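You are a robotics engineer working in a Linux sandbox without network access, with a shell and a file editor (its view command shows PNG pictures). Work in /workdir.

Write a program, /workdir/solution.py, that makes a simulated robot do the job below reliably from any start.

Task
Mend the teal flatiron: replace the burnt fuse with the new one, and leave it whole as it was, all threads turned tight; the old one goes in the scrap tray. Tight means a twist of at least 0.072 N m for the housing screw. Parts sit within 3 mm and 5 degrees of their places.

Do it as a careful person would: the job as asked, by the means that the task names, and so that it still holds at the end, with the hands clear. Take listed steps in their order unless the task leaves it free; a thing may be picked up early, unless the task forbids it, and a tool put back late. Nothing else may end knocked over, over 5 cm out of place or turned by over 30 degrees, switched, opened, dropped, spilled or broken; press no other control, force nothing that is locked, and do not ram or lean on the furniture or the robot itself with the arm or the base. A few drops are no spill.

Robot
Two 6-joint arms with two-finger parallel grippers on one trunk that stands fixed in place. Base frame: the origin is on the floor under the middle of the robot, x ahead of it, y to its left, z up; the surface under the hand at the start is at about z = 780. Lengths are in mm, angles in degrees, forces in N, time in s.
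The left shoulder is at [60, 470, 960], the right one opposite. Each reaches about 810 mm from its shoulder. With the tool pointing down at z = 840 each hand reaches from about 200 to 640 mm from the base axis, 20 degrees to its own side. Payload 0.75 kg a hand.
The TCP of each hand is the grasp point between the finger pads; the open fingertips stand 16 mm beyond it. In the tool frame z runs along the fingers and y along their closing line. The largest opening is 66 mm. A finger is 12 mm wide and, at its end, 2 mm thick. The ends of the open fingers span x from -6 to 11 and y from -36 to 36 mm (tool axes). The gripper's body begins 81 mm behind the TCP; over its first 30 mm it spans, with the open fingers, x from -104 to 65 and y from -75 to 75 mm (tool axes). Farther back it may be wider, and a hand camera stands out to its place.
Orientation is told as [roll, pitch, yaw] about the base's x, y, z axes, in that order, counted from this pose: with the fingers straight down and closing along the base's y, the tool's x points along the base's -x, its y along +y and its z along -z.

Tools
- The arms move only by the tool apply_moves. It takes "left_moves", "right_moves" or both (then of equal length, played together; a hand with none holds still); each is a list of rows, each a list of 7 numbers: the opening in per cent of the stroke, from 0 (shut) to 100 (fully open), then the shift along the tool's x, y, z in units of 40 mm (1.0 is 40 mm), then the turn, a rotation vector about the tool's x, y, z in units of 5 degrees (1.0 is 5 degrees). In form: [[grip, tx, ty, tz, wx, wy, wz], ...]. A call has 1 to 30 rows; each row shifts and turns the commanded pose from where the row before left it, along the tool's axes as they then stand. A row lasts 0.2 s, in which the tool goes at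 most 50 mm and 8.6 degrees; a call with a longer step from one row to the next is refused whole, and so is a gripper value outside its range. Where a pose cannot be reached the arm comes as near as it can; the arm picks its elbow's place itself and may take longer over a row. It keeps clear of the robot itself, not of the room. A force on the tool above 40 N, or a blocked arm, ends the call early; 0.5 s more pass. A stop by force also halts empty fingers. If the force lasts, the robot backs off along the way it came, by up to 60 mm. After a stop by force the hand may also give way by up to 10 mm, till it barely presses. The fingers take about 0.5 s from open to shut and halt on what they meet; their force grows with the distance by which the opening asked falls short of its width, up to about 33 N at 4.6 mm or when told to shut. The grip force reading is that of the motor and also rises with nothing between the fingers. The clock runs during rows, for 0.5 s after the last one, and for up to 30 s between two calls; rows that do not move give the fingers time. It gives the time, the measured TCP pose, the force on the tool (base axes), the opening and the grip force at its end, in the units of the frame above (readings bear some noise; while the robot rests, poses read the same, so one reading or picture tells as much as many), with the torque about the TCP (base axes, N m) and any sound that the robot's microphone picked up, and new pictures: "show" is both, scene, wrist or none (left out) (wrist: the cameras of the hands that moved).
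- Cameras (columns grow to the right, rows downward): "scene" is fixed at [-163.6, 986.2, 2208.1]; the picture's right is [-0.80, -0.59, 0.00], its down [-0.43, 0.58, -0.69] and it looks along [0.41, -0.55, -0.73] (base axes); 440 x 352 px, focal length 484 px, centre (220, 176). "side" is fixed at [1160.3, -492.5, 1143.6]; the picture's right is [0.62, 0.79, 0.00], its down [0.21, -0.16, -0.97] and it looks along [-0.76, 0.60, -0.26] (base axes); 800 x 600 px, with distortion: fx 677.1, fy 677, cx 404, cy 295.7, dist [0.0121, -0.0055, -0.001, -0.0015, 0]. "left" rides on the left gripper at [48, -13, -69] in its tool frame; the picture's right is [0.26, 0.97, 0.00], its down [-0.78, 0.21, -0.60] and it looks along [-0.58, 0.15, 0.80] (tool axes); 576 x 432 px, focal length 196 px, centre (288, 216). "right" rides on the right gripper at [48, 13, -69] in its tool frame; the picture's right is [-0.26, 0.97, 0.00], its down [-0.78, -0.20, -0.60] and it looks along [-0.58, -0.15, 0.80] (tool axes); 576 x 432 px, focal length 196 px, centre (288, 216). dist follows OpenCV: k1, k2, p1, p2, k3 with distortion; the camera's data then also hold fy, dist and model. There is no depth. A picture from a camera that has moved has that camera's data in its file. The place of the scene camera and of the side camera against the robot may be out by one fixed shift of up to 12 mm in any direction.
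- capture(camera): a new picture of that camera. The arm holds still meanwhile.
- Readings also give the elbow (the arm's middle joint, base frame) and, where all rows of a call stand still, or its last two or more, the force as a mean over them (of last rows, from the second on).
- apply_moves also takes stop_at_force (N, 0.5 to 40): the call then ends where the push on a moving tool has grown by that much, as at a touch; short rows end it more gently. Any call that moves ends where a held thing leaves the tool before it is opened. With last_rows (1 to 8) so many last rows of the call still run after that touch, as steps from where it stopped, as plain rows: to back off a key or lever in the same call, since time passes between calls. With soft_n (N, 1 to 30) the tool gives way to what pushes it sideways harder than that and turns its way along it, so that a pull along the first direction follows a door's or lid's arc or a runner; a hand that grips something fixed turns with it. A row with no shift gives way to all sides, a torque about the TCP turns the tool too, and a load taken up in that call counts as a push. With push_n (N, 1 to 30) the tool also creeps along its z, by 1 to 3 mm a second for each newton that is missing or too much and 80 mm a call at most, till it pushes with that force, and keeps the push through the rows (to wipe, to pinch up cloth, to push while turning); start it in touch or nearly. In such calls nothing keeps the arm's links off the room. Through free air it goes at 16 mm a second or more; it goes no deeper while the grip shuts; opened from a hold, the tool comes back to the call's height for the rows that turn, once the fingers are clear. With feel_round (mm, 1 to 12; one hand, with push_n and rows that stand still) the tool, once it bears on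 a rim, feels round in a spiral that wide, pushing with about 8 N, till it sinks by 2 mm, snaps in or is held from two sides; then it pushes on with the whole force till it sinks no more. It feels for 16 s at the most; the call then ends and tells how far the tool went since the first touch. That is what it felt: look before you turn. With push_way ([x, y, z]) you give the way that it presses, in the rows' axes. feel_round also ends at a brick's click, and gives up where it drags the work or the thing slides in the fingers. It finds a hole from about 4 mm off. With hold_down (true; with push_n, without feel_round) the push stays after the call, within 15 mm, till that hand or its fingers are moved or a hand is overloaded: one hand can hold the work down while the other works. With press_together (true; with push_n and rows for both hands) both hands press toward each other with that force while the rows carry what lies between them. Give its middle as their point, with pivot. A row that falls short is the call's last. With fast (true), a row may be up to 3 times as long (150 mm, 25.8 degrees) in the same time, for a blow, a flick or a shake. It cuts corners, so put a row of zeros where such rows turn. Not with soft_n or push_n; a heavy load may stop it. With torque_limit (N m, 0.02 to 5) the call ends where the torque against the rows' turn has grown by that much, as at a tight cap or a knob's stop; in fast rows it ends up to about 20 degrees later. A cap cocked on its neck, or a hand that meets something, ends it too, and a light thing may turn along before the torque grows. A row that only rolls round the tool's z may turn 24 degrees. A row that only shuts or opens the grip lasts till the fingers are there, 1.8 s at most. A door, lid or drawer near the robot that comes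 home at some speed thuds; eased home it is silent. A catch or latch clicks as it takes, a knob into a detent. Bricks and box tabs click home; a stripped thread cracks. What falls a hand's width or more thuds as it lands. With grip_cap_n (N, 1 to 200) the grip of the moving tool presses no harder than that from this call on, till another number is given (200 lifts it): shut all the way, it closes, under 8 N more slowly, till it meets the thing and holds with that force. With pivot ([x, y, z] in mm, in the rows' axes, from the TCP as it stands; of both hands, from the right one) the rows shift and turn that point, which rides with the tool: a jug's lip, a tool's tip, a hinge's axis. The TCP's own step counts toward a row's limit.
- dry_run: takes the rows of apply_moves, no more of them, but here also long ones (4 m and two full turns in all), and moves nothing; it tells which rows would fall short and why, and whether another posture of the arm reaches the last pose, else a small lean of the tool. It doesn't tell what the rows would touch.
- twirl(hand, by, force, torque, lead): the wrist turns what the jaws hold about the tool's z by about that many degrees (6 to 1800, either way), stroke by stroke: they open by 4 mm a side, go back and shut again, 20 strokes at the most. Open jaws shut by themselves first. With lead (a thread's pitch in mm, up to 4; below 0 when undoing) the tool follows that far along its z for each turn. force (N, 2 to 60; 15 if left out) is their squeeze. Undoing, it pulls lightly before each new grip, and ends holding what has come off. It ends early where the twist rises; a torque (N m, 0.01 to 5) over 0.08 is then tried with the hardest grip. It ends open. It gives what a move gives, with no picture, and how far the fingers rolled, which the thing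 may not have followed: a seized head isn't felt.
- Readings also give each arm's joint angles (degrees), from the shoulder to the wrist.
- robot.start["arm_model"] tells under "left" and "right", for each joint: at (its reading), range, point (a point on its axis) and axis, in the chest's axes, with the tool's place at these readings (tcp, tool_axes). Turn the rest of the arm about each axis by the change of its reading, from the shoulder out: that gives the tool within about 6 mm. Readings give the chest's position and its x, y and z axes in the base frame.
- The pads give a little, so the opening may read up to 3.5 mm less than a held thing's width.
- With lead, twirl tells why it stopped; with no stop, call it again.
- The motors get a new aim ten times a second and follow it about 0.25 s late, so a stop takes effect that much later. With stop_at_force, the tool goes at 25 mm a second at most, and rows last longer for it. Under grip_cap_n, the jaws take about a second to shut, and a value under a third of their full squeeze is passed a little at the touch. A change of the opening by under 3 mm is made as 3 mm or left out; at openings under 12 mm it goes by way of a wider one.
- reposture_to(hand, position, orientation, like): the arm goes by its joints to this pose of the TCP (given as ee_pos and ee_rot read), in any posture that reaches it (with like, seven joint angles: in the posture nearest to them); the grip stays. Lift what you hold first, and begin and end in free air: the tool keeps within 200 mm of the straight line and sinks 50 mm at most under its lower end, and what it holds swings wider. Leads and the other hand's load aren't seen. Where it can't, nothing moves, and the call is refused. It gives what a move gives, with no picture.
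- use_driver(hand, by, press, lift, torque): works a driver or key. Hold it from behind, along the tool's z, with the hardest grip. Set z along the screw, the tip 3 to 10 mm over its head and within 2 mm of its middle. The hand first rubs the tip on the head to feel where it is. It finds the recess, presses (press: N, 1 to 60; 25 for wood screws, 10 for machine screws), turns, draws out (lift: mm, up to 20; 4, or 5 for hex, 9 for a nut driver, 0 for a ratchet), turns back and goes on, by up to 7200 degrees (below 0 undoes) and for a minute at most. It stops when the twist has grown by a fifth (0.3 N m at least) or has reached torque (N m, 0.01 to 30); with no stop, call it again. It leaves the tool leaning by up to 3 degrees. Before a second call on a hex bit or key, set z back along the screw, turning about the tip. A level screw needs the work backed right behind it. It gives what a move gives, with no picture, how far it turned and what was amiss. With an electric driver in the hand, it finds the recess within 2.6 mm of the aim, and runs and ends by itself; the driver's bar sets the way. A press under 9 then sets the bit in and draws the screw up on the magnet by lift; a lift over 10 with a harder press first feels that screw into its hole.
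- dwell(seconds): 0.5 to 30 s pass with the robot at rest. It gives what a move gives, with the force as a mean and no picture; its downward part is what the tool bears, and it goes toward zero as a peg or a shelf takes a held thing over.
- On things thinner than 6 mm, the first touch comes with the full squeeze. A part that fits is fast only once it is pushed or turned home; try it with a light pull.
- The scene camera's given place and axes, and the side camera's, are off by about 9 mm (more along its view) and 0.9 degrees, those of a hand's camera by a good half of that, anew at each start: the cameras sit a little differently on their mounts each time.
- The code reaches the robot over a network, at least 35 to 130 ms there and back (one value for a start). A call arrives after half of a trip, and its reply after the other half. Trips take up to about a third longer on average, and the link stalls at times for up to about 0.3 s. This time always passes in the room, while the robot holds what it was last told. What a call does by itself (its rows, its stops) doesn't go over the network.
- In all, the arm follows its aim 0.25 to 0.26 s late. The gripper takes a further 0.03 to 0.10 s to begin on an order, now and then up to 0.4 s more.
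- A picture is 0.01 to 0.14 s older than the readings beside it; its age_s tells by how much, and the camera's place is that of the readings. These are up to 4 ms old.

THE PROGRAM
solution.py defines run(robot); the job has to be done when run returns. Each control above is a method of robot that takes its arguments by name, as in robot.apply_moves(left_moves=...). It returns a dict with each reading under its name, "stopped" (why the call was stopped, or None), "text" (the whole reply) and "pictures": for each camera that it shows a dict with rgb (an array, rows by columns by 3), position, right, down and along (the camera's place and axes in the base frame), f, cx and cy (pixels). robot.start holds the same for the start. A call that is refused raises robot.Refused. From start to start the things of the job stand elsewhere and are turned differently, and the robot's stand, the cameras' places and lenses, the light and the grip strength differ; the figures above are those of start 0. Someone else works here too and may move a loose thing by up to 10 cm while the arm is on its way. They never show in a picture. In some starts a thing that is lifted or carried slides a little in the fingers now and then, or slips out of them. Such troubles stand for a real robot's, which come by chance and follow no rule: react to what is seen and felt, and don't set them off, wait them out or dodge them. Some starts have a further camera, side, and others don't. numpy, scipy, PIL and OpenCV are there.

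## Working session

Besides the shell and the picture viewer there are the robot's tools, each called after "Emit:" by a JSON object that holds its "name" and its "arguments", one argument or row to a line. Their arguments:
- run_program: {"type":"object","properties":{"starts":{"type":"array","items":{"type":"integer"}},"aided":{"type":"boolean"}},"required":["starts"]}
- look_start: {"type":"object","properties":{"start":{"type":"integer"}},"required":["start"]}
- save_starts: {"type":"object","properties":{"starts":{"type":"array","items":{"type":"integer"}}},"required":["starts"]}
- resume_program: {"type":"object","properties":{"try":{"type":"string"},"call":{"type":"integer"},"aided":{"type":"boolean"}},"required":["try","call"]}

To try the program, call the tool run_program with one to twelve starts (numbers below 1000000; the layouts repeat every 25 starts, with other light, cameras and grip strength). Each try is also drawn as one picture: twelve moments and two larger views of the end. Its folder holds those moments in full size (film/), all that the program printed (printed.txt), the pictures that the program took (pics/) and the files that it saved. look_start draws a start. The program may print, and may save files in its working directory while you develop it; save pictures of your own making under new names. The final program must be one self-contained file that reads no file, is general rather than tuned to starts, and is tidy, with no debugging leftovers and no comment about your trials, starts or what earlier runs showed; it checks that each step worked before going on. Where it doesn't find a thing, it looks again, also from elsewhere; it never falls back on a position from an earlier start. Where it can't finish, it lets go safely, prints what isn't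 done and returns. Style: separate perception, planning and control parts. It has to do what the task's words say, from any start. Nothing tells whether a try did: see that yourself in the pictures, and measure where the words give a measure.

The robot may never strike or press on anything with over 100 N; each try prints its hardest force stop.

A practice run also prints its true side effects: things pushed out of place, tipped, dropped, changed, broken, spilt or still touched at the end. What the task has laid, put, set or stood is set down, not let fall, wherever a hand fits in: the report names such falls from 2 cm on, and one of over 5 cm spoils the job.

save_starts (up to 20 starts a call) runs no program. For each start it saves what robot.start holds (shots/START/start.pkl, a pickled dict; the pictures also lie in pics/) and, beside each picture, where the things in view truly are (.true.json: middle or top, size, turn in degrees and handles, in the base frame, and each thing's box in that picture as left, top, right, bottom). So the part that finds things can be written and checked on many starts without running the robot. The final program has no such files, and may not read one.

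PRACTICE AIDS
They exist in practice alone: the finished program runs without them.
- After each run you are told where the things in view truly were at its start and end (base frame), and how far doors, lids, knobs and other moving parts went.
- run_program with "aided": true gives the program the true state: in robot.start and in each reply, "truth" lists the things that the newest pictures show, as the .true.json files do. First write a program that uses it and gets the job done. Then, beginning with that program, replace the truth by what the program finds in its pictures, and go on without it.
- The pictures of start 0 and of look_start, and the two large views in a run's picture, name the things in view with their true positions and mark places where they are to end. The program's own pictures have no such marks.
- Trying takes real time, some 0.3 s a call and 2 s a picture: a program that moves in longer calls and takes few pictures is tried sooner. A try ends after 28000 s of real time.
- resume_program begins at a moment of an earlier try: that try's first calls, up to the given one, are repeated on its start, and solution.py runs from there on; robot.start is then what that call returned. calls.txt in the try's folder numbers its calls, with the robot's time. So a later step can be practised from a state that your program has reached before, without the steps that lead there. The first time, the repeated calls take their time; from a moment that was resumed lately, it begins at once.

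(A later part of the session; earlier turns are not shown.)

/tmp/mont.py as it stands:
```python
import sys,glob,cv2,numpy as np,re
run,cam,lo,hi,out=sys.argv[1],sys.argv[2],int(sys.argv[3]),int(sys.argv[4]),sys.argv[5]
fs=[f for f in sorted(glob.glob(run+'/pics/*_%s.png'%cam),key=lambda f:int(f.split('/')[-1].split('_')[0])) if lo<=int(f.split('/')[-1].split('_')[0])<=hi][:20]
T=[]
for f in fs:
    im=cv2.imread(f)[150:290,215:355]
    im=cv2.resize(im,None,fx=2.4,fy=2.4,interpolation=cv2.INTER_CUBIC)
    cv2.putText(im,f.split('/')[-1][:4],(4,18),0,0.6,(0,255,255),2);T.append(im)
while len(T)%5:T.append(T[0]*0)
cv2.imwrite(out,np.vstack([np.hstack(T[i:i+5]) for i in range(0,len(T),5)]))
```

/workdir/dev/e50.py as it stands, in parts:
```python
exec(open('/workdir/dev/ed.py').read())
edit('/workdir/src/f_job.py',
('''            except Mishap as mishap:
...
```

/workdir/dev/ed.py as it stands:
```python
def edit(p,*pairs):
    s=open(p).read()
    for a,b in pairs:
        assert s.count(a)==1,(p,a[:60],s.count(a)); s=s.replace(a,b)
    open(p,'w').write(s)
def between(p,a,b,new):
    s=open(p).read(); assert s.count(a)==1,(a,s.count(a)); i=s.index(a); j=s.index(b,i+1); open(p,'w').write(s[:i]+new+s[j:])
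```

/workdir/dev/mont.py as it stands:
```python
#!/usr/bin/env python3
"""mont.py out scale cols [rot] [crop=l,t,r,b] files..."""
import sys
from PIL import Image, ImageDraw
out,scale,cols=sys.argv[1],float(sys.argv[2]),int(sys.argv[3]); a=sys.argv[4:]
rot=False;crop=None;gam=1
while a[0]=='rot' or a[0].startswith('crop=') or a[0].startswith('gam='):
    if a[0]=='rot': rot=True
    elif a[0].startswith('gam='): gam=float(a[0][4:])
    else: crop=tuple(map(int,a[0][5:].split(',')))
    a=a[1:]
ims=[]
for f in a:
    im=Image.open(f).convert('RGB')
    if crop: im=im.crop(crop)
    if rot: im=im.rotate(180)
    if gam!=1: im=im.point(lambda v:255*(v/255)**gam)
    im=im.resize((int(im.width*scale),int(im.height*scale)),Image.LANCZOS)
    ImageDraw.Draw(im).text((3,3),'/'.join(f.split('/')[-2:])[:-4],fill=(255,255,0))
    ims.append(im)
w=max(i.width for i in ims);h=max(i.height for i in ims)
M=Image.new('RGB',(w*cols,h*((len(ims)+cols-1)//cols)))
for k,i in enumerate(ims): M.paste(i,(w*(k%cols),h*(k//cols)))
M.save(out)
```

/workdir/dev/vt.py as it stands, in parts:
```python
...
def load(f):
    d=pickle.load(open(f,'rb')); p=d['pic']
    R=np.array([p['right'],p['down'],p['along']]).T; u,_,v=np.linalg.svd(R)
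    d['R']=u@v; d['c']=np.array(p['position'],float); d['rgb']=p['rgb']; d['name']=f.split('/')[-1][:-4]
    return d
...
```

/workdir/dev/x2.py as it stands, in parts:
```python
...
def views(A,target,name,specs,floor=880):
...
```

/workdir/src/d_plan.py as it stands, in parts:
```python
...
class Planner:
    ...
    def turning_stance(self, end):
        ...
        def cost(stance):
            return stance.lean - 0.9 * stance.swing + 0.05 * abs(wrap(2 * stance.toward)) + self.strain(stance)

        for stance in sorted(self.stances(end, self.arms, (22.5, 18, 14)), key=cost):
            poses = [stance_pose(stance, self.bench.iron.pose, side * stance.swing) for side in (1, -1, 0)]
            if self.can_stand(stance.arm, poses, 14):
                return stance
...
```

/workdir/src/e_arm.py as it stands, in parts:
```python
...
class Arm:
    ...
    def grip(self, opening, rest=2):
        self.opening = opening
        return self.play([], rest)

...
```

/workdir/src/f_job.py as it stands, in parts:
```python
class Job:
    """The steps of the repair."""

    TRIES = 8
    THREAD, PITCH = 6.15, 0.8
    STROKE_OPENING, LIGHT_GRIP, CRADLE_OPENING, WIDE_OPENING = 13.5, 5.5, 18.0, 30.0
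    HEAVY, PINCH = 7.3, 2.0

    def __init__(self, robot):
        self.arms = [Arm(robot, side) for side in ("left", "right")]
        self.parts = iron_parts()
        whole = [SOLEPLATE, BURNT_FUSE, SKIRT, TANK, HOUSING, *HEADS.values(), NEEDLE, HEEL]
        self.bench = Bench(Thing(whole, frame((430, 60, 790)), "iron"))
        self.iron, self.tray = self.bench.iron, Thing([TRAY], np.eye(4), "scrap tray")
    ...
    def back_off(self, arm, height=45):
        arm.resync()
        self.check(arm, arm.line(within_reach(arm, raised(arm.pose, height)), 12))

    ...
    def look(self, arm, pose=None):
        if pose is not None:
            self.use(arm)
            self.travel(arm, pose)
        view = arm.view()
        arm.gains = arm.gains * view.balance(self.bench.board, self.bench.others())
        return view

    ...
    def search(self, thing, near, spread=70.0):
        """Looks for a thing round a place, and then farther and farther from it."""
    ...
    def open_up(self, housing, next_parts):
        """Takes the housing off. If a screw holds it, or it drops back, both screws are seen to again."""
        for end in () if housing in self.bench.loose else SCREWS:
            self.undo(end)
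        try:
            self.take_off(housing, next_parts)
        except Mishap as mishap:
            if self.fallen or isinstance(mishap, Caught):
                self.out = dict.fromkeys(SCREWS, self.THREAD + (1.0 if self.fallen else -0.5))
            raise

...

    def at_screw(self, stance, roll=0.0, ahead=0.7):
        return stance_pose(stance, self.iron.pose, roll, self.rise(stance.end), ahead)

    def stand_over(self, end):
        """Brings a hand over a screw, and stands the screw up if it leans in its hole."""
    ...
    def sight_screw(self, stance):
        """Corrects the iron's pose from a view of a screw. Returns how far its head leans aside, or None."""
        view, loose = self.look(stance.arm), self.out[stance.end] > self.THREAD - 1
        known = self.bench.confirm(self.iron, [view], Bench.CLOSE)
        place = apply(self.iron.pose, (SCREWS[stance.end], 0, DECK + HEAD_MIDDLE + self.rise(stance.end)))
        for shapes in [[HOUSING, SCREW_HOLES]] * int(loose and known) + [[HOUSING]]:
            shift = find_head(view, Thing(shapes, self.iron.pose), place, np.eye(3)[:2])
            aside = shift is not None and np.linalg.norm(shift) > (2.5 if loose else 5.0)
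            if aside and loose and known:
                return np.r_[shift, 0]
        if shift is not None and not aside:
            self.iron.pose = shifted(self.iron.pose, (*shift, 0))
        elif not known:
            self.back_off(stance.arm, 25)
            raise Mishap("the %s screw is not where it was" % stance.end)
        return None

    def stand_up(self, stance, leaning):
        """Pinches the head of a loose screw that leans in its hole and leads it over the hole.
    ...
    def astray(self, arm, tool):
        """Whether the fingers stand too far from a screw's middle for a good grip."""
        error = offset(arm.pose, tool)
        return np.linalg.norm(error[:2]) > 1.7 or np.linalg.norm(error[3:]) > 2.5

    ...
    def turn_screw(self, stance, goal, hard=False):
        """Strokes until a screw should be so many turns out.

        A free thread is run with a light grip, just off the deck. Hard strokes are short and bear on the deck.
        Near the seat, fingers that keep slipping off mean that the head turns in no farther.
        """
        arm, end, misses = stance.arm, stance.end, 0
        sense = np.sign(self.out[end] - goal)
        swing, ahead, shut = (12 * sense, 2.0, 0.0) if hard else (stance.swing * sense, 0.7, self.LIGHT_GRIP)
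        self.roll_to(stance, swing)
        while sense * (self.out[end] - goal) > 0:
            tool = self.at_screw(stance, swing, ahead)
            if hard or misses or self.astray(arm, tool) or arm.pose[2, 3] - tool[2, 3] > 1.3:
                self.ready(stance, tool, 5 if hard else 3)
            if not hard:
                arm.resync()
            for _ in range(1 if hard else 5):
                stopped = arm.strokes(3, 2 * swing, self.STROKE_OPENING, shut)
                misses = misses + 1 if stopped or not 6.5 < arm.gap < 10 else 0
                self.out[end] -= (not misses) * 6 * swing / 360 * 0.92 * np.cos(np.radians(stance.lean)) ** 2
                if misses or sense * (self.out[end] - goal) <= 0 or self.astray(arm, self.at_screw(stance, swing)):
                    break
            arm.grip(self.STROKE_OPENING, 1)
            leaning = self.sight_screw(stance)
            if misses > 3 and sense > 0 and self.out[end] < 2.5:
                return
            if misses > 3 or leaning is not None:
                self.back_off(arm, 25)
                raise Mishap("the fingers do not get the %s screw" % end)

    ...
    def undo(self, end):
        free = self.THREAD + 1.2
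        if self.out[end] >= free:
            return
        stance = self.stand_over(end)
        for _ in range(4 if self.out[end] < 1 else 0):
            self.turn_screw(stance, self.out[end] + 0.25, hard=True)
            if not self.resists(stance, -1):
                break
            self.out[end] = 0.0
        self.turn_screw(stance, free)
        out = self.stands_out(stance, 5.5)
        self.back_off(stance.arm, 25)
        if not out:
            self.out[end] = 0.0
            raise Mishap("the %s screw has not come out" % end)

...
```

```bash
cd /workdir; cat > /tmp/un.py <<'E'
import sys,pickle,glob,re,numpy as np
from multiprocessing import Pool
def one(d):
    D=pickle.load(open(d+'/views.pkl','rb'))[1]; L=open(d+'/log.txt').read().splitlines()
    fing={}; acc={'rear':0,'nose':0}; end=None; R=[]; sw={}
    for l in L:
        m=re.search(r'>stand_over (\w+)',l)
        if m: end=m.group(1)
        if '>open_up' in l: break
        m=re.search(r'<strokes \[(\d+),([-\d.]+),',l)
        if m: acc[end]-=int(m.group(1))*float(m.group(2))/360; sw[end]=abs(float(m.group(2)))
        m=re.search(r'VIEW (\d+)',l)
        if m: fing[int(m.group(1))]=dict(acc)
    for end,sgn in(('rear',-1),('nose',1)):
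        tot=0; last=0; lf=0; out=[]; z0=None
        for k,v in enumerate(D):
            if k not in fing: continue
            sp=[t for t in v['truth'] if t['name']=='black skirt' or t['name']=='grey soleplate']
            if sp: ref=sp[0]
            for t in v['truth']:
                if t['name']=='housing screw' and (t['centre'][1]-ref['centre'][1])*sgn>0:
                    if z0 is None: z0=t['centre'][2]
                    a=t['yaw']-ref['yaw']; e=(fing[k][end]-lf)*.8*360; step=e+(a-last-e+180)%360-180
                    if e and abs(fing[k][end])>4: out.append('%.1f:%.1f z%.1f t%s'%(fing[k][end],(tot+step)/360,t['centre'][2]-z0,t.get('tilt',t.get('lean',''))))
                    tot+=step; last=a; lf=fing[k][end]
        R.append('%s %s %s| %s'%(d[5:],end,sw.get(end),'  '.join(out)))
    return '\n'.join(R)
if __name__=='__main__':
    D=pickle.load(open('runs/064_start200/views.pkl','rb'))[1]
    print([t for v in D for t in v['truth'] if t['name']=='housing screw'][-1])
    for r in Pool(4).map(one,sorted(glob.glob('runs/06[34]_*'))): print(r)
E
timeout 60 python3 /tmp/un.py | cut -c1-260
```

```text
{'name': 'housing screw', 'centre': [455.0, 121.0, 850.0], 'size': [9.0, 9.0, 15.0], 'yaw': 150.0, 'tilt': 0, 'foot_top_z': [843.0, 858.0]}
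063_start175 rear 45.0| 5.3:4.8 z4.0 t0  6.4:5.7 z5.0 t0  8.3:7.4 z5.0 t0  8.7:7.7 z5.0 t0
063_start175 nose 45.0| 4.2:3.8 z3.0 t0  6.0:5.4 z5.0 t0  7.9:6.7 z5.0 t0  8.7:7.7 z5.0 t0  8.3:7.5 z7.0 t77  7.9:7.5 z7.0 t76  7.5:7.5 z7.0 t76  7.2:7.5 z7.0 t76  6.8:7.5 z7.0 t76  6.4:7.5 z7.0 t76  6.0:7.5 z7.0 t76  5.7:7.5 z7.0 t76  5.3:7.5 z7.0 t76  4.9:7.
063_start176 rear 24.0| 4.5:4.1 z4.0 t0  4.9:4.4 z4.0 t0  6.8:6.1 z5.0 t0  8.7:7.8 z5.0 t0  6.8:6.1 z4.0 t0  4.9:4.4 z2.0 t0
063_start176 nose 24.0| 4.2:4.0 z4.0 t0  6.0:5.7 z5.0 t0  7.9:7.4 z5.0 t0  8.7:8.1 z5.0 t0  6.8:7.5 z4.0 t0  6.0:6.8 z3.0 t0  4.9:5.9 z2.0 t0  -4.5:0.1 z0.0 t0  -5.3:-0.9 z0.0 t0  -5.7:-0.9 z0.0 t0  -6.4:-1.9 z0.0 t0  -6.8:-1.9 z0.0 t0  -7.2:-1.9 z0.0 t0  -7.4
063_start177 rear 24.0| 4.5:3.7 z3.0 t0  6.4:5.3 z5.0 t0  6.8:5.6 z5.0 t0  8.7:7.2 z5.0 t0  9.0:7.6 z5.0 t0  7.2:6.2 z4.0 t0  5.3:4.4 z2.0 t0
063_start177 nose 24.0| 5.7:5.1 z4.0 t0  7.5:6.4 z5.0 t0  9.0:7.8 z5.0 t0  7.9:6.9 z4.0 t0  6.0:5.2 z3.0 t0  4.2:3.5 z2.0 t0  -4.6:-3.2 z0.0 t0  -5.3:-4.2 z0.0 t0  -5.5:-4.3 z0.0 t0  -5.7:-4.3 z0.0 t0  -5.9:-4.3 z0.0 t0  -6.1:-4.3 z0.0 t0  -6.3:-4.3 z0.0 t0  -
063_start178 rear 24.0| 4.2:3.8 z3.0 t0  6.0:5.5 z5.0 t0  7.9:7.1 z5.0 t0  9.0:8.1 z5.0 t0  7.2:6.3 z4.0 t0  5.3:4.7 z2.0 t0  -4.2:-2.1 z0.0 t0  -4.4:-2.1 z0.0 t0  -4.6:-2.1 z0.0 t0
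063_start178 nose 24.0| 4.2:3.9 z3.0 t0  6.0:5.6 z5.0 t0  7.9:7.4 z5.0 t0  8.7:8.4 z5.0 t0  6.8:6.7 z4.0 t0  4.9:5.0 z2.0 t0
063_start180 rear 24.0| 4.2:3.3 z3.0 t0  6.0:4.9 z4.0 t0  7.9:6.6 z5.0 t0  8.7:7.3 z5.0 t0  6.8:5.5 z4.0 t0  6.0:4.8 z3.0 t0  4.9:3.8 z2.0 t0
063_start180 nose 24.0| 4.2:4.0 z3.0 t0  6.0:5.6 z5.0 t0  7.9:7.6 z5.0 t0  8.7:8.3 z5.0 t0  6.8:6.8 z4.0 t0  4.9:5.1 z2.0 t0
063_start183 rear 31.2| 4.4:2.3 z2.0 t0  4.9:2.5 z2.0 t0  5.6:2.9 z3.0 t0  6.1:3.1 z3.0 t0  7.4:3.9 z3.0 t0  8.6:4.5 z4.0 t0  9.8:5.4 z5.0 t0  10.8:5.9 z5.0 t0  11.1:6.1 z5.0 t0  12.3:7.0 z5.0 t0  13.0:7.6 z5.0 t0  14.0:8.4 z5.0 t0  15.3:9.3 z5.0 t0  16.0:9.5 
063_start183 nose 45.0| 4.2:3.8 z3.0 t0  6.0:5.5 z5.0 t0  7.9:6.6 z5.0 t0  8.7:7.6 z5.0 t0  9.0:8.5 z7.0 t76  9.4:8.5 z7.0 t76  9.8:8.5 z7.0 t76  10.2:8.5 z7.0 t76  10.5:8.5 z7.0 t76  10.9:8.5 z7.0 t76  11.3:8.5 z7.0 t76  11.7:8.5 z7.0 t76  12.0:8.5 z7.0 t76  
063_start185 rear 45.0| 5.3:4.6 z4.0 t0  7.2:6.3 z5.0 t0  9.0:7.9 z5.0 t0
063_start185 nose 24.0| 4.2:3.6 z3.0 t0  6.0:5.2 z5.0 t0  7.9:7.0 z5.0 t0  8.7:7.8 z5.0 t0  6.8:6.1 z4.0 t0  4.9:4.5 z3.0 t0  -4.1:-1.3 z0.0 t0  -4.3:-1.3 z0.0 t0  -4.5:-1.3 z0.0 t1  -4.7:-1.3 z0.0 t0  -4.9:-1.3 z0.0 t0  -5.1:-1.3 z0.0 t0  -5.3:-1.3 z0.0 t0  -
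063_start187 rear 44.0| 4.8:4.0 z4.0 t0  6.6:5.5 z5.0 t0  8.5:7.1 z5.0 t0  9.9:8.3 z5.0 t0
063_start187 nose 45.0| 4.2:3.6 z3.0 t0  6.0:5.2 z5.0 t0  7.9:6.9 z5.0 t18  8.7:7.2 z5.0 t0  6.8:5.6 z4.0 t0  4.9:3.9 z3.0 t0  -4.5:-2.9 z0.0 t0  -5.3:-3.9 z0.0 t0  -5.7:-3.9 z0.0 t0  -6.4:-4.9 z0.0 t0  -7.2:-5.9 z0.0 t0  -7.4:-5.9 z0.0 t0  -7.6:-5.9 z0.0 t0  
063_start191 rear 24.0| 5.3:4.7 z4.0 t0  7.2:6.2 z5.0 t0  7.5:6.5 z5.0 t0  7.9:6.9 z5.0 t0  8.3:6.7 z5.0 t0  8.7:6.7 z5.0 t0  6.8:4.9 z4.0 t0  4.9:3.3 z2.0 t0
063_start191 nose 24.0| 4.5:4.3 z4.0 t0  6.4:6.0 z5.0 t0  7.2:6.5 z7.0 t66  9.0:7.7 z5.0 t0  7.2:6.0 z4.0 t0  5.3:4.4 z2.0 t0  -4.9:-3.4 z0.0 t0  -5.7:-4.4 z0.0 t0  -6.1:-4.4 z0.0 t0  -6.8:-5.4 z0.0 t0  -7.6:-6.4 z0.0 t0  -8.3:-7.4 z0.0 t0  -8.5:-7.4 z0.0 t1  
063_start192 rear 36.0| 4.9:2.8 z3.0 t0  5.5:3.2 z3.0 t0  6.8:4.1 z4.0 t0  7.4:4.6 z4.0 t0  8.6:5.5 z5.0 t0  10.2:6.5 z5.0 t0  11.5:7.5 z5.0 t0  13.0:8.8 z5.0 t0  13.6:8.8 z5.0 t0  14.2:8.8 z5.0 t0  15.4:9.7 z5.0 t0
063_start192 nose 45.0| 4.9:4.6 z4.0 t0  6.8:6.3 z5.0 t0  8.7:8.1 z5.0 t0  10.5:9.8 z5.0 t0  10.9:10.1 z5.0 t0  10.5:10.9 z-54.0 t77  10.2:10.9 z-54.0 t77  9.8:10.9 z-54.0 t77  9.4:10.9 z-54.0 t77  9.0:10.9 z-54.0 t77  8.7:10.9 z-54.0 t77  8.3:10.9 z-54.0 t77 
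063_start197 rear 24.8| 4.0:3.1 z2.0 t0  4.2:3.5 z2.0 t0  5.1:3.9 z3.0 t0  5.5:4.1 z3.0 t0  6.5:4.6 z3.0 t0  7.5:5.2 z4.0 t0  8.6:5.8 z4.0 t0  9.6:6.3 z5.0 t0  10.4:6.8 z5.0 t0  11.5:7.4 z5.0 t0  12.5:7.8 z5.0 t0  13.5:9.1 z5.0 t0  14.6:9.8 z5.0 t0  15.6:10.6 
063_start197 nose 24.0| 5.7:5.4 z5.0 t0  7.5:7.1 z5.0 t0  8.7:8.4 z5.0 t0  6.8:5.8 z4.0 t0  4.9:4.1 z3.0 t0
063_start198 rear 45.0| 4.9:4.2 z4.0 t0  6.8:5.9 z5.0 t0  7.2:6.2 z5.0 t0  7.5:6.5 z5.0 t0  7.9:6.9 z5.0 t0  8.7:7.6 z5.0 t0  6.8:5.9 z4.0 t0  4.9:4.2 z2.0 t0  -4.0:-1.5 z0.0 t0  -4.2:-1.5 z0.0 t0  -4.4:-1.5 z0.0 t0  -4.6:-1.5 z0.0 t0  -5.0:-1.5 z0.0 t0  -6.1:
063_start198 nose 24.0| 4.5:4.1 z4.0 t0  6.4:5.8 z5.0 t0  8.3:7.2 z5.0 t0  9.0:7.9 z5.0 t0  7.2:6.3 z4.0 t0  5.3:4.6 z3.0 t0  -4.2:-0.2 z0.0 t0  -5.0:-1.2 z0.0 t0  -5.4:-1.2 z0.0 t0  -5.6:-1.2 z0.0 t0  -5.8:-1.2 z0.0 t0  -6.0:-1.2 z0.0 t0  -6.2:-1.2 z0.0 t0  -
064_start200 rear 24.0| 4.2:3.7 z3.0 t0  6.0:5.3 z5.0 t0  6.8:6.0 z5.0 t0  8.7:7.5 z5.0 t0  6.8:5.8 z4.0 t0  4.9:4.0 z2.0 t0
064_start200 nose 24.0| 4.2:4.1 z4.0 t0  6.0:5.8 z5.0 t0  7.9:7.5 z5.0 t0  8.7:8.3 z5.0 t0  6.8:6.6 z4.0 t0  4.9:4.9 z2.0 t0  4.2:4.3 z2.0 t0
064_start201 rear 24.0| 5.7:4.7 z4.0 t0  6.0:5.0 z4.0 t0  7.9:6.6 z5.0 t0  8.3:6.9 z5.0 t0  8.7:7.2 z5.0 t0  6.8:5.4 z4.0 t0  4.9:3.9 z3.0 t0
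064_start201 nose 24.0| 4.9:4.4 z4.0 t0  6.8:6.0 z5.0 t0  8.7:7.2 z5.0 t0  9.0:7.3 z5.0 t0  8.3:6.7 z5.0 t0  7.9:6.3 z4.0 t0  7.2:5.7 z4.0 t0  5.3:4.1 z3.0 t0  4.9:3.7 z2.0 t0  4.2:3.0 z2.0 t0
064_start202 rear 45.0| 4.2:3.8 z3.0 t0  6.0:5.3 z5.0 t0  6.4:5.6 z5.0 t0  8.3:7.2 z5.0 t0  8.7:7.3 z5.0 t0
064_start202 nose 45.0| 4.5:3.0 z3.0 t0  5.3:3.6 z3.0 t0  5.7:4.0 z3.0 t0  6.0:4.1 z4.0 t0  6.4:4.1 z4.0 t0  8.3:5.8 z5.0 t0  10.2:7.6 z5.0 t0  11.3:8.6 z5.0 t0
064_start203 rear 24.0| 4.5:3.9 z3.0 t0  6.4:5.4 z5.0 t0  8.3:7.1 z5.0 t0  9.0:7.8 z5.0 t0  7.2:6.1 z4.0 t0  6.0:5.3 z3.0 t0  4.2:3.5 z2.0 t0  -4.1:0.7 z0.0 t0  -4.3:0.7 z0.0 t0  -4.5:0.7 z0.0 t0  -4.7:0.7 z0.0 t0  -4.9:0.7 z0.0 t0
064_start203 nose 24.0| 4.2:3.8 z3.0 t0  4.5:4.2 z4.0 t0  6.0:5.5 z5.0 t0  7.9:7.2 z5.0 t0  8.7:7.9 z5.0 t0  6.8:6.3 z4.0 t0  4.9:4.6 z2.0 t0  4.2:3.9 z2.0 t0
064_start204 rear 24.0| 4.2:3.3 z3.0 t0  6.0:4.9 z4.0 t0  7.9:6.4 z5.0 t0  8.3:6.4 z5.0 t0  9.0:7.4 z5.0 t0  10.9:8.8 z5.0 t0  11.3:8.8 z5.0 t0  9.4:7.1 z4.0 t0  9.0:6.8 z3.0 t0  7.2:5.1 z2.0 t0  5.7:3.8 z1.0 t0
064_start204 nose 24.0| 5.7:5.0 z4.0 t0  7.5:6.1 z5.0 t0  9.0:7.1 z5.0 t0  10.9:9.1 z5.0 t0  11.3:9.2 z5.0 t0  9.4:8.6 z4.0 t0  7.5:7.0 z3.0 t0  5.7:5.7 z1.0 t0  4.5:4.7 z1.0 t0  4.2:4.6 z1.0 t0
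064_start205 rear 24.0| 4.5:4.2 z4.0 t0  6.4:5.9 z5.0 t0  8.3:7.5 z5.0 t0  8.7:7.9 z5.0 t0  6.8:6.0 z4.0 t0  4.9:4.4 z2.0 t0
064_start205 nose 24.0| 4.2:3.9 z3.0 t0  6.0:5.6 z5.0 t0  7.9:6.7 z5.0 t0  8.7:7.7 z5.0 t0  6.8:6.0 z4.0 t0  4.9:4.3 z2.0 t0  -4.1:0.6 z0.0 t0  -4.3:0.6 z0.0 t0  -4.5:0.6 z0.0 t0  -4.7:0.6 z0.0 t0  -4.9:0.5 z0.0 t0  -5.1:0.5 z0.0 t0  -5.3:0.5 z0.0 t0
064_start208 rear 29.6| 4.7:2.7 z2.0 t0  5.2:3.0 z3.0 t0  6.1:3.5 z3.0 t0  6.3:3.6 z3.0 t0  7.5:4.4 z4.0 t0  8.7:5.1 z4.0 t0  9.8:5.9 z5.0 t0  11.0:6.7 z5.0 t0  12.2:7.5 z5.0 t0  13.3:8.4 z5.0 t0  13.8:8.8 z5.0 t0  15.0:9.7 z5.0 t0  15.7:10.1 z5.0 t0  16.7:11.
064_start208 nose 45.0| 4.2:3.8 z3.0 t0  6.0:5.5 z5.0 t0  7.9:7.2 z5.0 t18  8.7:8.1 z5.0 t0  10.5:9.4 z5.0 t0  10.9:9.7 z5.0 t0
064_start210 rear 45.0| 5.3:4.5 z4.0 t0  7.2:6.1 z5.0 t0  8.3:7.0 z5.0 t0  9.0:7.7 z5.0 t0
064_start210 nose 24.0| 4.9:4.1 z4.0 t0  6.8:5.9 z5.0 t0  8.7:7.7 z5.0 t0  9.0:8.2 z5.0 t0  7.2:7.6 z4.0 t0  6.4:6.9 z3.0 t0  4.5:5.3 z2.0 t0  -4.0:0.1 z0.0 t1  -4.2:0.1 z0.0 t0  -4.4:0.1 z0.0 t0  -4.6:0.1 z0.0 t0  -4.8:0.1 z0.0 t0  -5.0:0.1 z0.0 t1  -5.2:0.1 
064_start212 rear 24.0| 4.4:3.6 z3.0 t0  5.5:4.5 z4.0 t0  7.4:6.0 z5.0 t0  9.2:7.5 z5.0 t0  9.9:8.2 z5.0 t0  10.3:8.5 z5.0 t0  8.5:6.9 z4.0 t0  6.8:5.5 z3.0 t0  5.0:4.2 z2.0 t0  4.3:3.6 z1.0 t0  -4.0:-0.6 z0.0 t0  -4.2:-0.6 z0.0 t0  -4.4:-0.6 z0.0 t0  -4.6:-0.
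064_start212 nose 24.0| 4.2:3.8 z3.0 t0  6.0:5.5 z5.0 t0  7.9:7.2 z5.0 t0  8.7:7.9 z5.0 t0  7.5:6.1 z4.0 t0  5.7:4.4 z3.0 t0  4.2:3.0 z2.0 t0
064_start217 rear 36.0| 4.3:3.2 z3.0 t0  5.6:4.3 z4.0 t0  7.3:5.6 z5.0 t0  8.9:7.0 z5.0 t0  10.5:8.3 z5.0 t0  11.2:8.9 z5.0 t0  11.8:9.5 z5.0 t0  10.3:8.3 z4.0 t0  10.0:8.1 z4.0 t0  8.7:7.2 z3.0 t0  8.1:6.7 z3.0 t0  6.8:5.9 z2.0 t0  6.2:5.4 z2.0 t0  5.6:4.9 z1
064_start217 nose 24.0| 4.2:3.9 z3.0 t0  6.0:5.5 z5.0 t0  7.5:7.1 z5.0 t21  8.7:7.8 z5.0 t0  6.8:7.1 z4.0 t0  4.9:5.5 z2.0 t0
064_start222 rear 24.8| 4.1:1.9 z2.0 t0  4.3:2.0 z2.0 t0  5.1:2.2 z2.0 t0  6.2:2.7 z2.0 t0  6.8:2.9 z3.0 t0  7.8:3.3 z3.0 t0  8.8:3.8 z3.0 t0  9.3:4.0 z4.0 t0  10.3:4.6 z4.0 t0  11.3:5.2 z4.0 t0  12.4:5.8 z5.0 t0  13.4:6.5 z5.0 t0  14.4:7.0 z5.0 t0  15.5:7.8 z
064_start222 nose 24.0| 4.2:3.9 z3.0 t0  6.0:5.6 z5.0 t0  7.9:7.3 z5.0 t0  8.7:8.0 z5.0 t0  6.8:6.2 z4.0 t0  5.3:4.9 z3.0 t0  4.9:4.5 z2.0 t0
064_start223 rear 24.0| 4.9:4.2 z4.0 t0  6.8:5.9 z5.0 t0  8.7:7.5 z5.0 t0  9.0:7.8 z5.0 t0  7.2:6.1 z4.0 t0  5.3:4.5 z3.0 t0
064_start223 nose 24.0| 5.7:4.9 z4.0 t0  7.5:6.6 z5.0 t0  9.0:8.0 z5.0 t0  7.2:6.3 z4.0 t0  6.4:5.7 z3.0 t0  4.5:4.0 z2.0 t0
```

```bash
cd /workdir; cat > /tmp/e1.py <<'E'
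exec(open('dev/ed.py').read())
edit('src/f_job.py',
("    THREAD, PITCH = 6.15, 0.8\n", "    THREAD, FREE, PITCH = 6.15, 6.5, 0.8\n"),
("self.THREAD + (1.0 if self.fallen else -0.5))", "self.FREE - (0.1 if self.fallen else 0.9))"),
("""    def at_screw(self, stance, roll=0.0, ahead=0.7):""",
"""    def may_be_free(self, end):
        return self.out[end] > self.THREAD - 1

    def at_screw(self, stance, roll=0.0, ahead=0.7):"""),
("""        \"\"\"Brings a hand over a screw, and stands the screw up if it leans in its hole.\"\"\"""",
"""        \"\"\"Brings a hand over a screw. One that leans in its hole is off its thread, and is stood up.\"\"\""""),
("""                return stance
            self.stand_up(stance, leaning)
""", """                return stance
            self.out[end] = self.THREAD
            self.stand_up(stance, leaning)
            self.out[end] = self.FREE
"""),
("view, loose = self.look(stance.arm), self.out[stance.end] > self.THREAD - 1", "view, loose = self.look(stance.arm), self.may_be_free(stance.end)"),
("""        Near the seat, fingers that keep slipping off mean that the head turns in no farther.
""", """        Near the seat, fingers that keep slipping off mean that the head turns in no farther. Near the thread's
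        end the screw is looked at often, and the fingers keep to its hole rather than follow its head.
"""),
("""                if misses or sense * (self.out[end] - goal) <= 0 or self.astray(arm, self.at_screw(stance, swing)):
                    break
            arm.grip(self.STROKE_OPENING, 1)
            leaning = self.sight_screw(stance)
            if misses > 3 and sense > 0 and self.out[end] < 2.5:
                return
            if misses > 3 or leaning is not None:
""", """                ending = sense < 0 and self.may_be_free(end)
                done = sense * (self.out[end] - goal) <= 0
                if misses or ending or done or self.astray(arm, self.at_screw(stance, swing)):
                    break
            arm.grip(self.STROKE_OPENING, 1)
            pose, leaning = self.iron.pose, self.sight_screw(stance)
            if ending and not misses:
                self.iron.pose = pose
            if misses > 3 and sense > 0 and self.out[end] < 2.5:
                return
            if misses > 3 or leaning is not None:
                self.out[end] = min(self.out[end], self.THREAD)
"""),
("""        free = self.THREAD + 1.2
        if self.out[end] >= free:
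            return
        stance = self.stand_over(end)
""", """        \"\"\"Runs a screw just off its thread: further strokes could lever it out of its hole.\"\"\"
        if self.out[end] >= self.FREE:
            return
        stance = self.stand_over(end)
        if self.out[end] >= self.FREE:
            self.back_off(stance.arm, 25)
            return
"""),
("self.turn_screw(stance, free)", "self.turn_screw(stance, self.FREE)"),
)
E
python3 /tmp/e1.py; grep -n "self.out\b\|THREAD" src/f_job.py; sed -n '/def rise(self, end/,+2p' src/f_job.py; sed -n '/^def stance_pose/,/^$/p' src/d_plan.py; sed -n '/def confirm/,/^    def /p' src/c_vision.py src/d_plan.py; grep -n "\.pose\[.*\] *[-+]\?= " src/*.py; cat runs/065_start243/printed.txt | head -12; ls runs/065_start243/pics/*.png | sed 's/.*\///' | sort -n | tr '\n' ' ' | cut -c400-1700
```

```text
7:    THREAD, FREE, PITCH = 6.15, 6.5, 0.8
21:        self.out = dict.fromkeys(SCREWS, 0.0)
437:                self.out = dict.fromkeys(SCREWS, self.FREE - (0.1 if self.fallen else 0.9))
653:        return self.PITCH * np.clip(self.out[end], 0, self.THREAD)
656:        return self.out[end] > self.THREAD - 1
677:            self.out[end] = self.THREAD
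679:            self.out[end] = self.FREE
756:        sense = np.sign(self.out[end] - goal)
759:        while sense * (self.out[end] - goal) > 0:
768:                self.out[end] -= (not misses) * 6 * swing / 360 * 0.92 * np.cos(np.radians(stance.lean)) ** 2
770:                done = sense * (self.out[end] - goal) <= 0
777:            if misses > 3 and sense > 0 and self.out[end] < 2.5:
780:                self.out[end] = min(self.out[end], self.THREAD)
812:        if self.out[end] >= self.FREE:
815:        if self.out[end] >= self.FREE:
818:        for _ in range(4 if self.out[end] < 1 else 0):
819:            self.turn_screw(stance, self.out[end] + 0.25, hard=True)
822:            self.out[end] = 0.0
827:            self.out[end] = 0.0
832:        self.out[end] = np.clip(self.out[end], 0, self.THREAD)
837:            self.out[end] = self.THREAD / 2
839:        self.out[end] = 0.0
843:            self.turn_screw(stance, self.out[end] - 0.6)
845:            self.turn_screw(stance, self.out[end] - 1.0, hard=True)
    def rise(self, end):
        return self.PITCH * np.clip(self.out[end], 0, self.THREAD)

def stance_pose(stance, iron_pose, roll=0.0, rise=0.0, ahead=0.7):
    """The tool with its fingertips on the deck, round a screw's head that stands out by some rise.

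    def confirm(self, thing, views, spread=LYING):
        """Corrects a thing's pose if the views show it about where it was."""
        level = self.laid(thing, thing.place, heading(thing.pose), self.ground(thing))
        seen = self.sighting(thing, views, spread, thing.pose if thing.askew else level)
        if not seen.borne_out:
            return False
        thing.pose = seen.pose
        return True

    def seek(self, thing, views, radius, turns=range(0, 360, 12), spread=LYING, reaches=(8, 5, 3, 2)):
    0 s  find the iron, the new fuse and the scrap tray
  208 s  take the heel rest off
  305 s  free the needle
  362 s  undo the nose screw
  756 s  once more: the nose screw has not come out
 1142 s  undo the rear screw
 1498 s  once more: the rear screw has not come out
 1811 s  take the housing off
 1884 s  take the tank off
 1935 s  take the skirt off
 1985 s  put the burnt fuse in the scrap tray
 2044 s  fit the new fuse
ight.png 112_right.png 115_right.png 120_right.png 127_left.png 138_right.png 141_right.png 160_right.png 172_right.png 177_right.png 186_left.png 189_left.png 219_left.png 223_left.png 242_left.png 252_left.png 276_left.png 280_left.png 296_left.png 301_left.png 322_left.png 330_left.png 362_left.png 374_left.png 383_left.png 394_left.png 402_left.png 411_left.png 416_left.png 433_left.png 437_left.png 457_left.png 466_left.png 488_left.png 497_left.png 520_left.png 530_left.png 553_left.png 562_left.png 571_left.png 583_left.png 591_left.png 604_right.png 608_right.png 624_right.png 638_right.png 679_right.png 691_right.png 703_right.png 714_right.png 718_right.png 729_right.png 738_right.png 750_right.png 760_right.png 764_right.png 779_right.png 793_right.png 830_right.png 849_right.png 861_right.png 865_right.png 875_right.png 884_right.png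 902_left.png 905_left.png 908_left.png 932_left.png 936_left.png 949_left.png 953_left.png 956_left.png 959_left.png 973_left.png 983_left.png 986_left.png 989_left.png 992_left.png 1001_left.png 1014_left.png 1020_right.png 1023_right.png 1026_right.png 1040_right.png 1051_right.png 1058_left.png 1061_left.png 1077_left.png 1121_left.png 1124_left.png 1127_left.png 1140_left.png 1174_left.png 1177_left.png 1180_left.png 1193_left.png 1227
```

```bash
cd /workdir; python3 /tmp/mont.py runs/065_start243 left 240 600 /tmp/m243.png; sed -n '/^def stance_pose/,/^def \|^class /p' src/d_plan.py | head -22; grep -c . runs/065_start243/calls.txt; python3 - <<'E'
import re
L=[l.split() for l in open('/workdir/runs/065_start243/calls.txt')]
t=[float(l[1]) for l in L]
print(' '.join('%d:%.1f'%(t[i],t[i]-t[i-1]) if t[i]-t[i-1]>3.5 else ('P' if L[i][3]=='capture' else '.') for i in range(1,len(t)) if 362<t[i]<1815))
E
```

```text
def stance_pose(stance, iron_pose, roll=0.0, rise=0.0, ahead=0.7):
    """The tool with its fingertips on the deck, round a screw's head that stands out by some rise.

    The head lies only a little ahead of the axis of the roll, or the strokes would drag the iron. The tool
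    leans so that the corner of the fingertips at that axis is the low one.
    """
    tool = aimed((0, 0, 0), 0, stance.lean, stance.toward, 180)
    lowest = apply(tool, TIP_CORNERS)[:, 2].min()
    head = apply(tool, (ahead, 0, (lowest + 1.9 + rise - ahead * tool[2, 0]) / tool[2, 2]))
    shift = SCREWS[stance.end] - head[0], -head[1], DECK - lowest
    return iron_pose @ shifted(tool, shift) @ frame(rotation=turn([0, 0, roll]))


def cradle_pose(stance, iron_pose, roll, opening):
1880
369:7.1 . . P . . . P . . . . . . . . . . . . . . . 397:6.5 . P . . . . . . 412:6.6 . P . . . . . . . . . . . . . . . . . . . . 443:6.7 . P . 453:6.2 . P . . . . . . . . . . . . 475:6.5 . P . 485:6.5 . P . . . . . . . . . . . . . . . . . 512:6.2 . P . . . . . 526:6.4 . P . . . . . . . . . . . . . . . . . . . . . . . 559:7.0 567:8.2 575:7.9 582:6.8 589:7.7 . P . . . . 602:7.5 609:6.8 617:7.8 624:7.5 632:8.0 . P . 642:7.8 649:7.2 657:7.4 664:7.6 671:7.1 . P . . . 682:7.0 690:8.0 698:7.8 706:7.7 714:7.8 . P . 723:7.6 731:7.8 738:6.9 746:7.8 . P . . . . . . . . P . . . P . . . . . . . . . . . . . . 783:6.4 . P . 792:6.5 . P . . . . . . . . . . . . . . . . 818:6.7 . P . . . . . . 833:6.2 . P . . . . . . . . . . . . . . . . . . 861:6.5 . P . . . . . . 875:6.4 . P . . . . . . . . . . . . . . . . . . . 904:6.7 . P . . . . . . . 920:6.4 . P . . . . . . . . . . . . . . . 947:8.1 954:6.8 961:7.6 969:7.5 975:6.8 . P . 985:7.3 992:7.2 1000:7.9 1007:7.5 1015:7.6 . P . 1025:7.4 1032:7.6 1040:7.8 1047:6.9 1055:7.8 . P . . . . . 1069:7.6 1076:7.5 1083:6.6 1091:7.8 1098:7.6 . P . 1108:7.6 1115:7.3 1123:7.8 1131:8.5 . P . . . . . . . . 1147:5.2 . 1154:6.0 . P . . . P . . . . . . . . . . . . 1178:6.0 . P . . . . . . . . . . . 1198:7.2 . P . . . . . . . . . . . . . . . . . . . . . . . . . . . . . . . . . 1246:7.8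 1254:7.8 1261:7.7 1269:7.5 1277:8.1 . P . . . . . . 1291:7.5 1299:7.9 1307:7.4 . P . . . . . 1320:6.8 1328:7.9 1335:7.2 1344:8.9 1353:8.7 . P . . . 1366:8.2 1374:7.9 1380:6.9 1388:7.9 1395:6.8 . P . 1405:7.0 . P . . . . . . . . 1421:7.3 . P . 1430:6.6 1438:8.2 1446:8.1 1455:8.6 1463:8.1 . P . . . . . . . . 1481:8.0 1488:7.6 . P . . . . . . . . . P . . . P . . . . . . . . . . . 1523:6.8 . P . . . . . . . . . . . 1543:6.9 . P . . . . . . . . . . . . . . . . . . . . . . . . . . . . . . . 1587:7.0 1595:8.5 1603:8.1 . P . . . . . . . . . . . . 1625:7.7 1633:7.8 1640:7.5 1649:8.9 1656:7.2 . P . . . . 1669:7.0 1677:7.8 1684:7.7 1691:7.2 1699:8.0 . P . 1710:7.6 . P . . . 1723:8.1 1730:7.2 1738:8.2 1747:8.1 1754:7.4 . P . 1764:7.6 1771:7.6 1779:7.3 1786:7.8 1794:7.9 . P . . . . . . . . . . . . .
```

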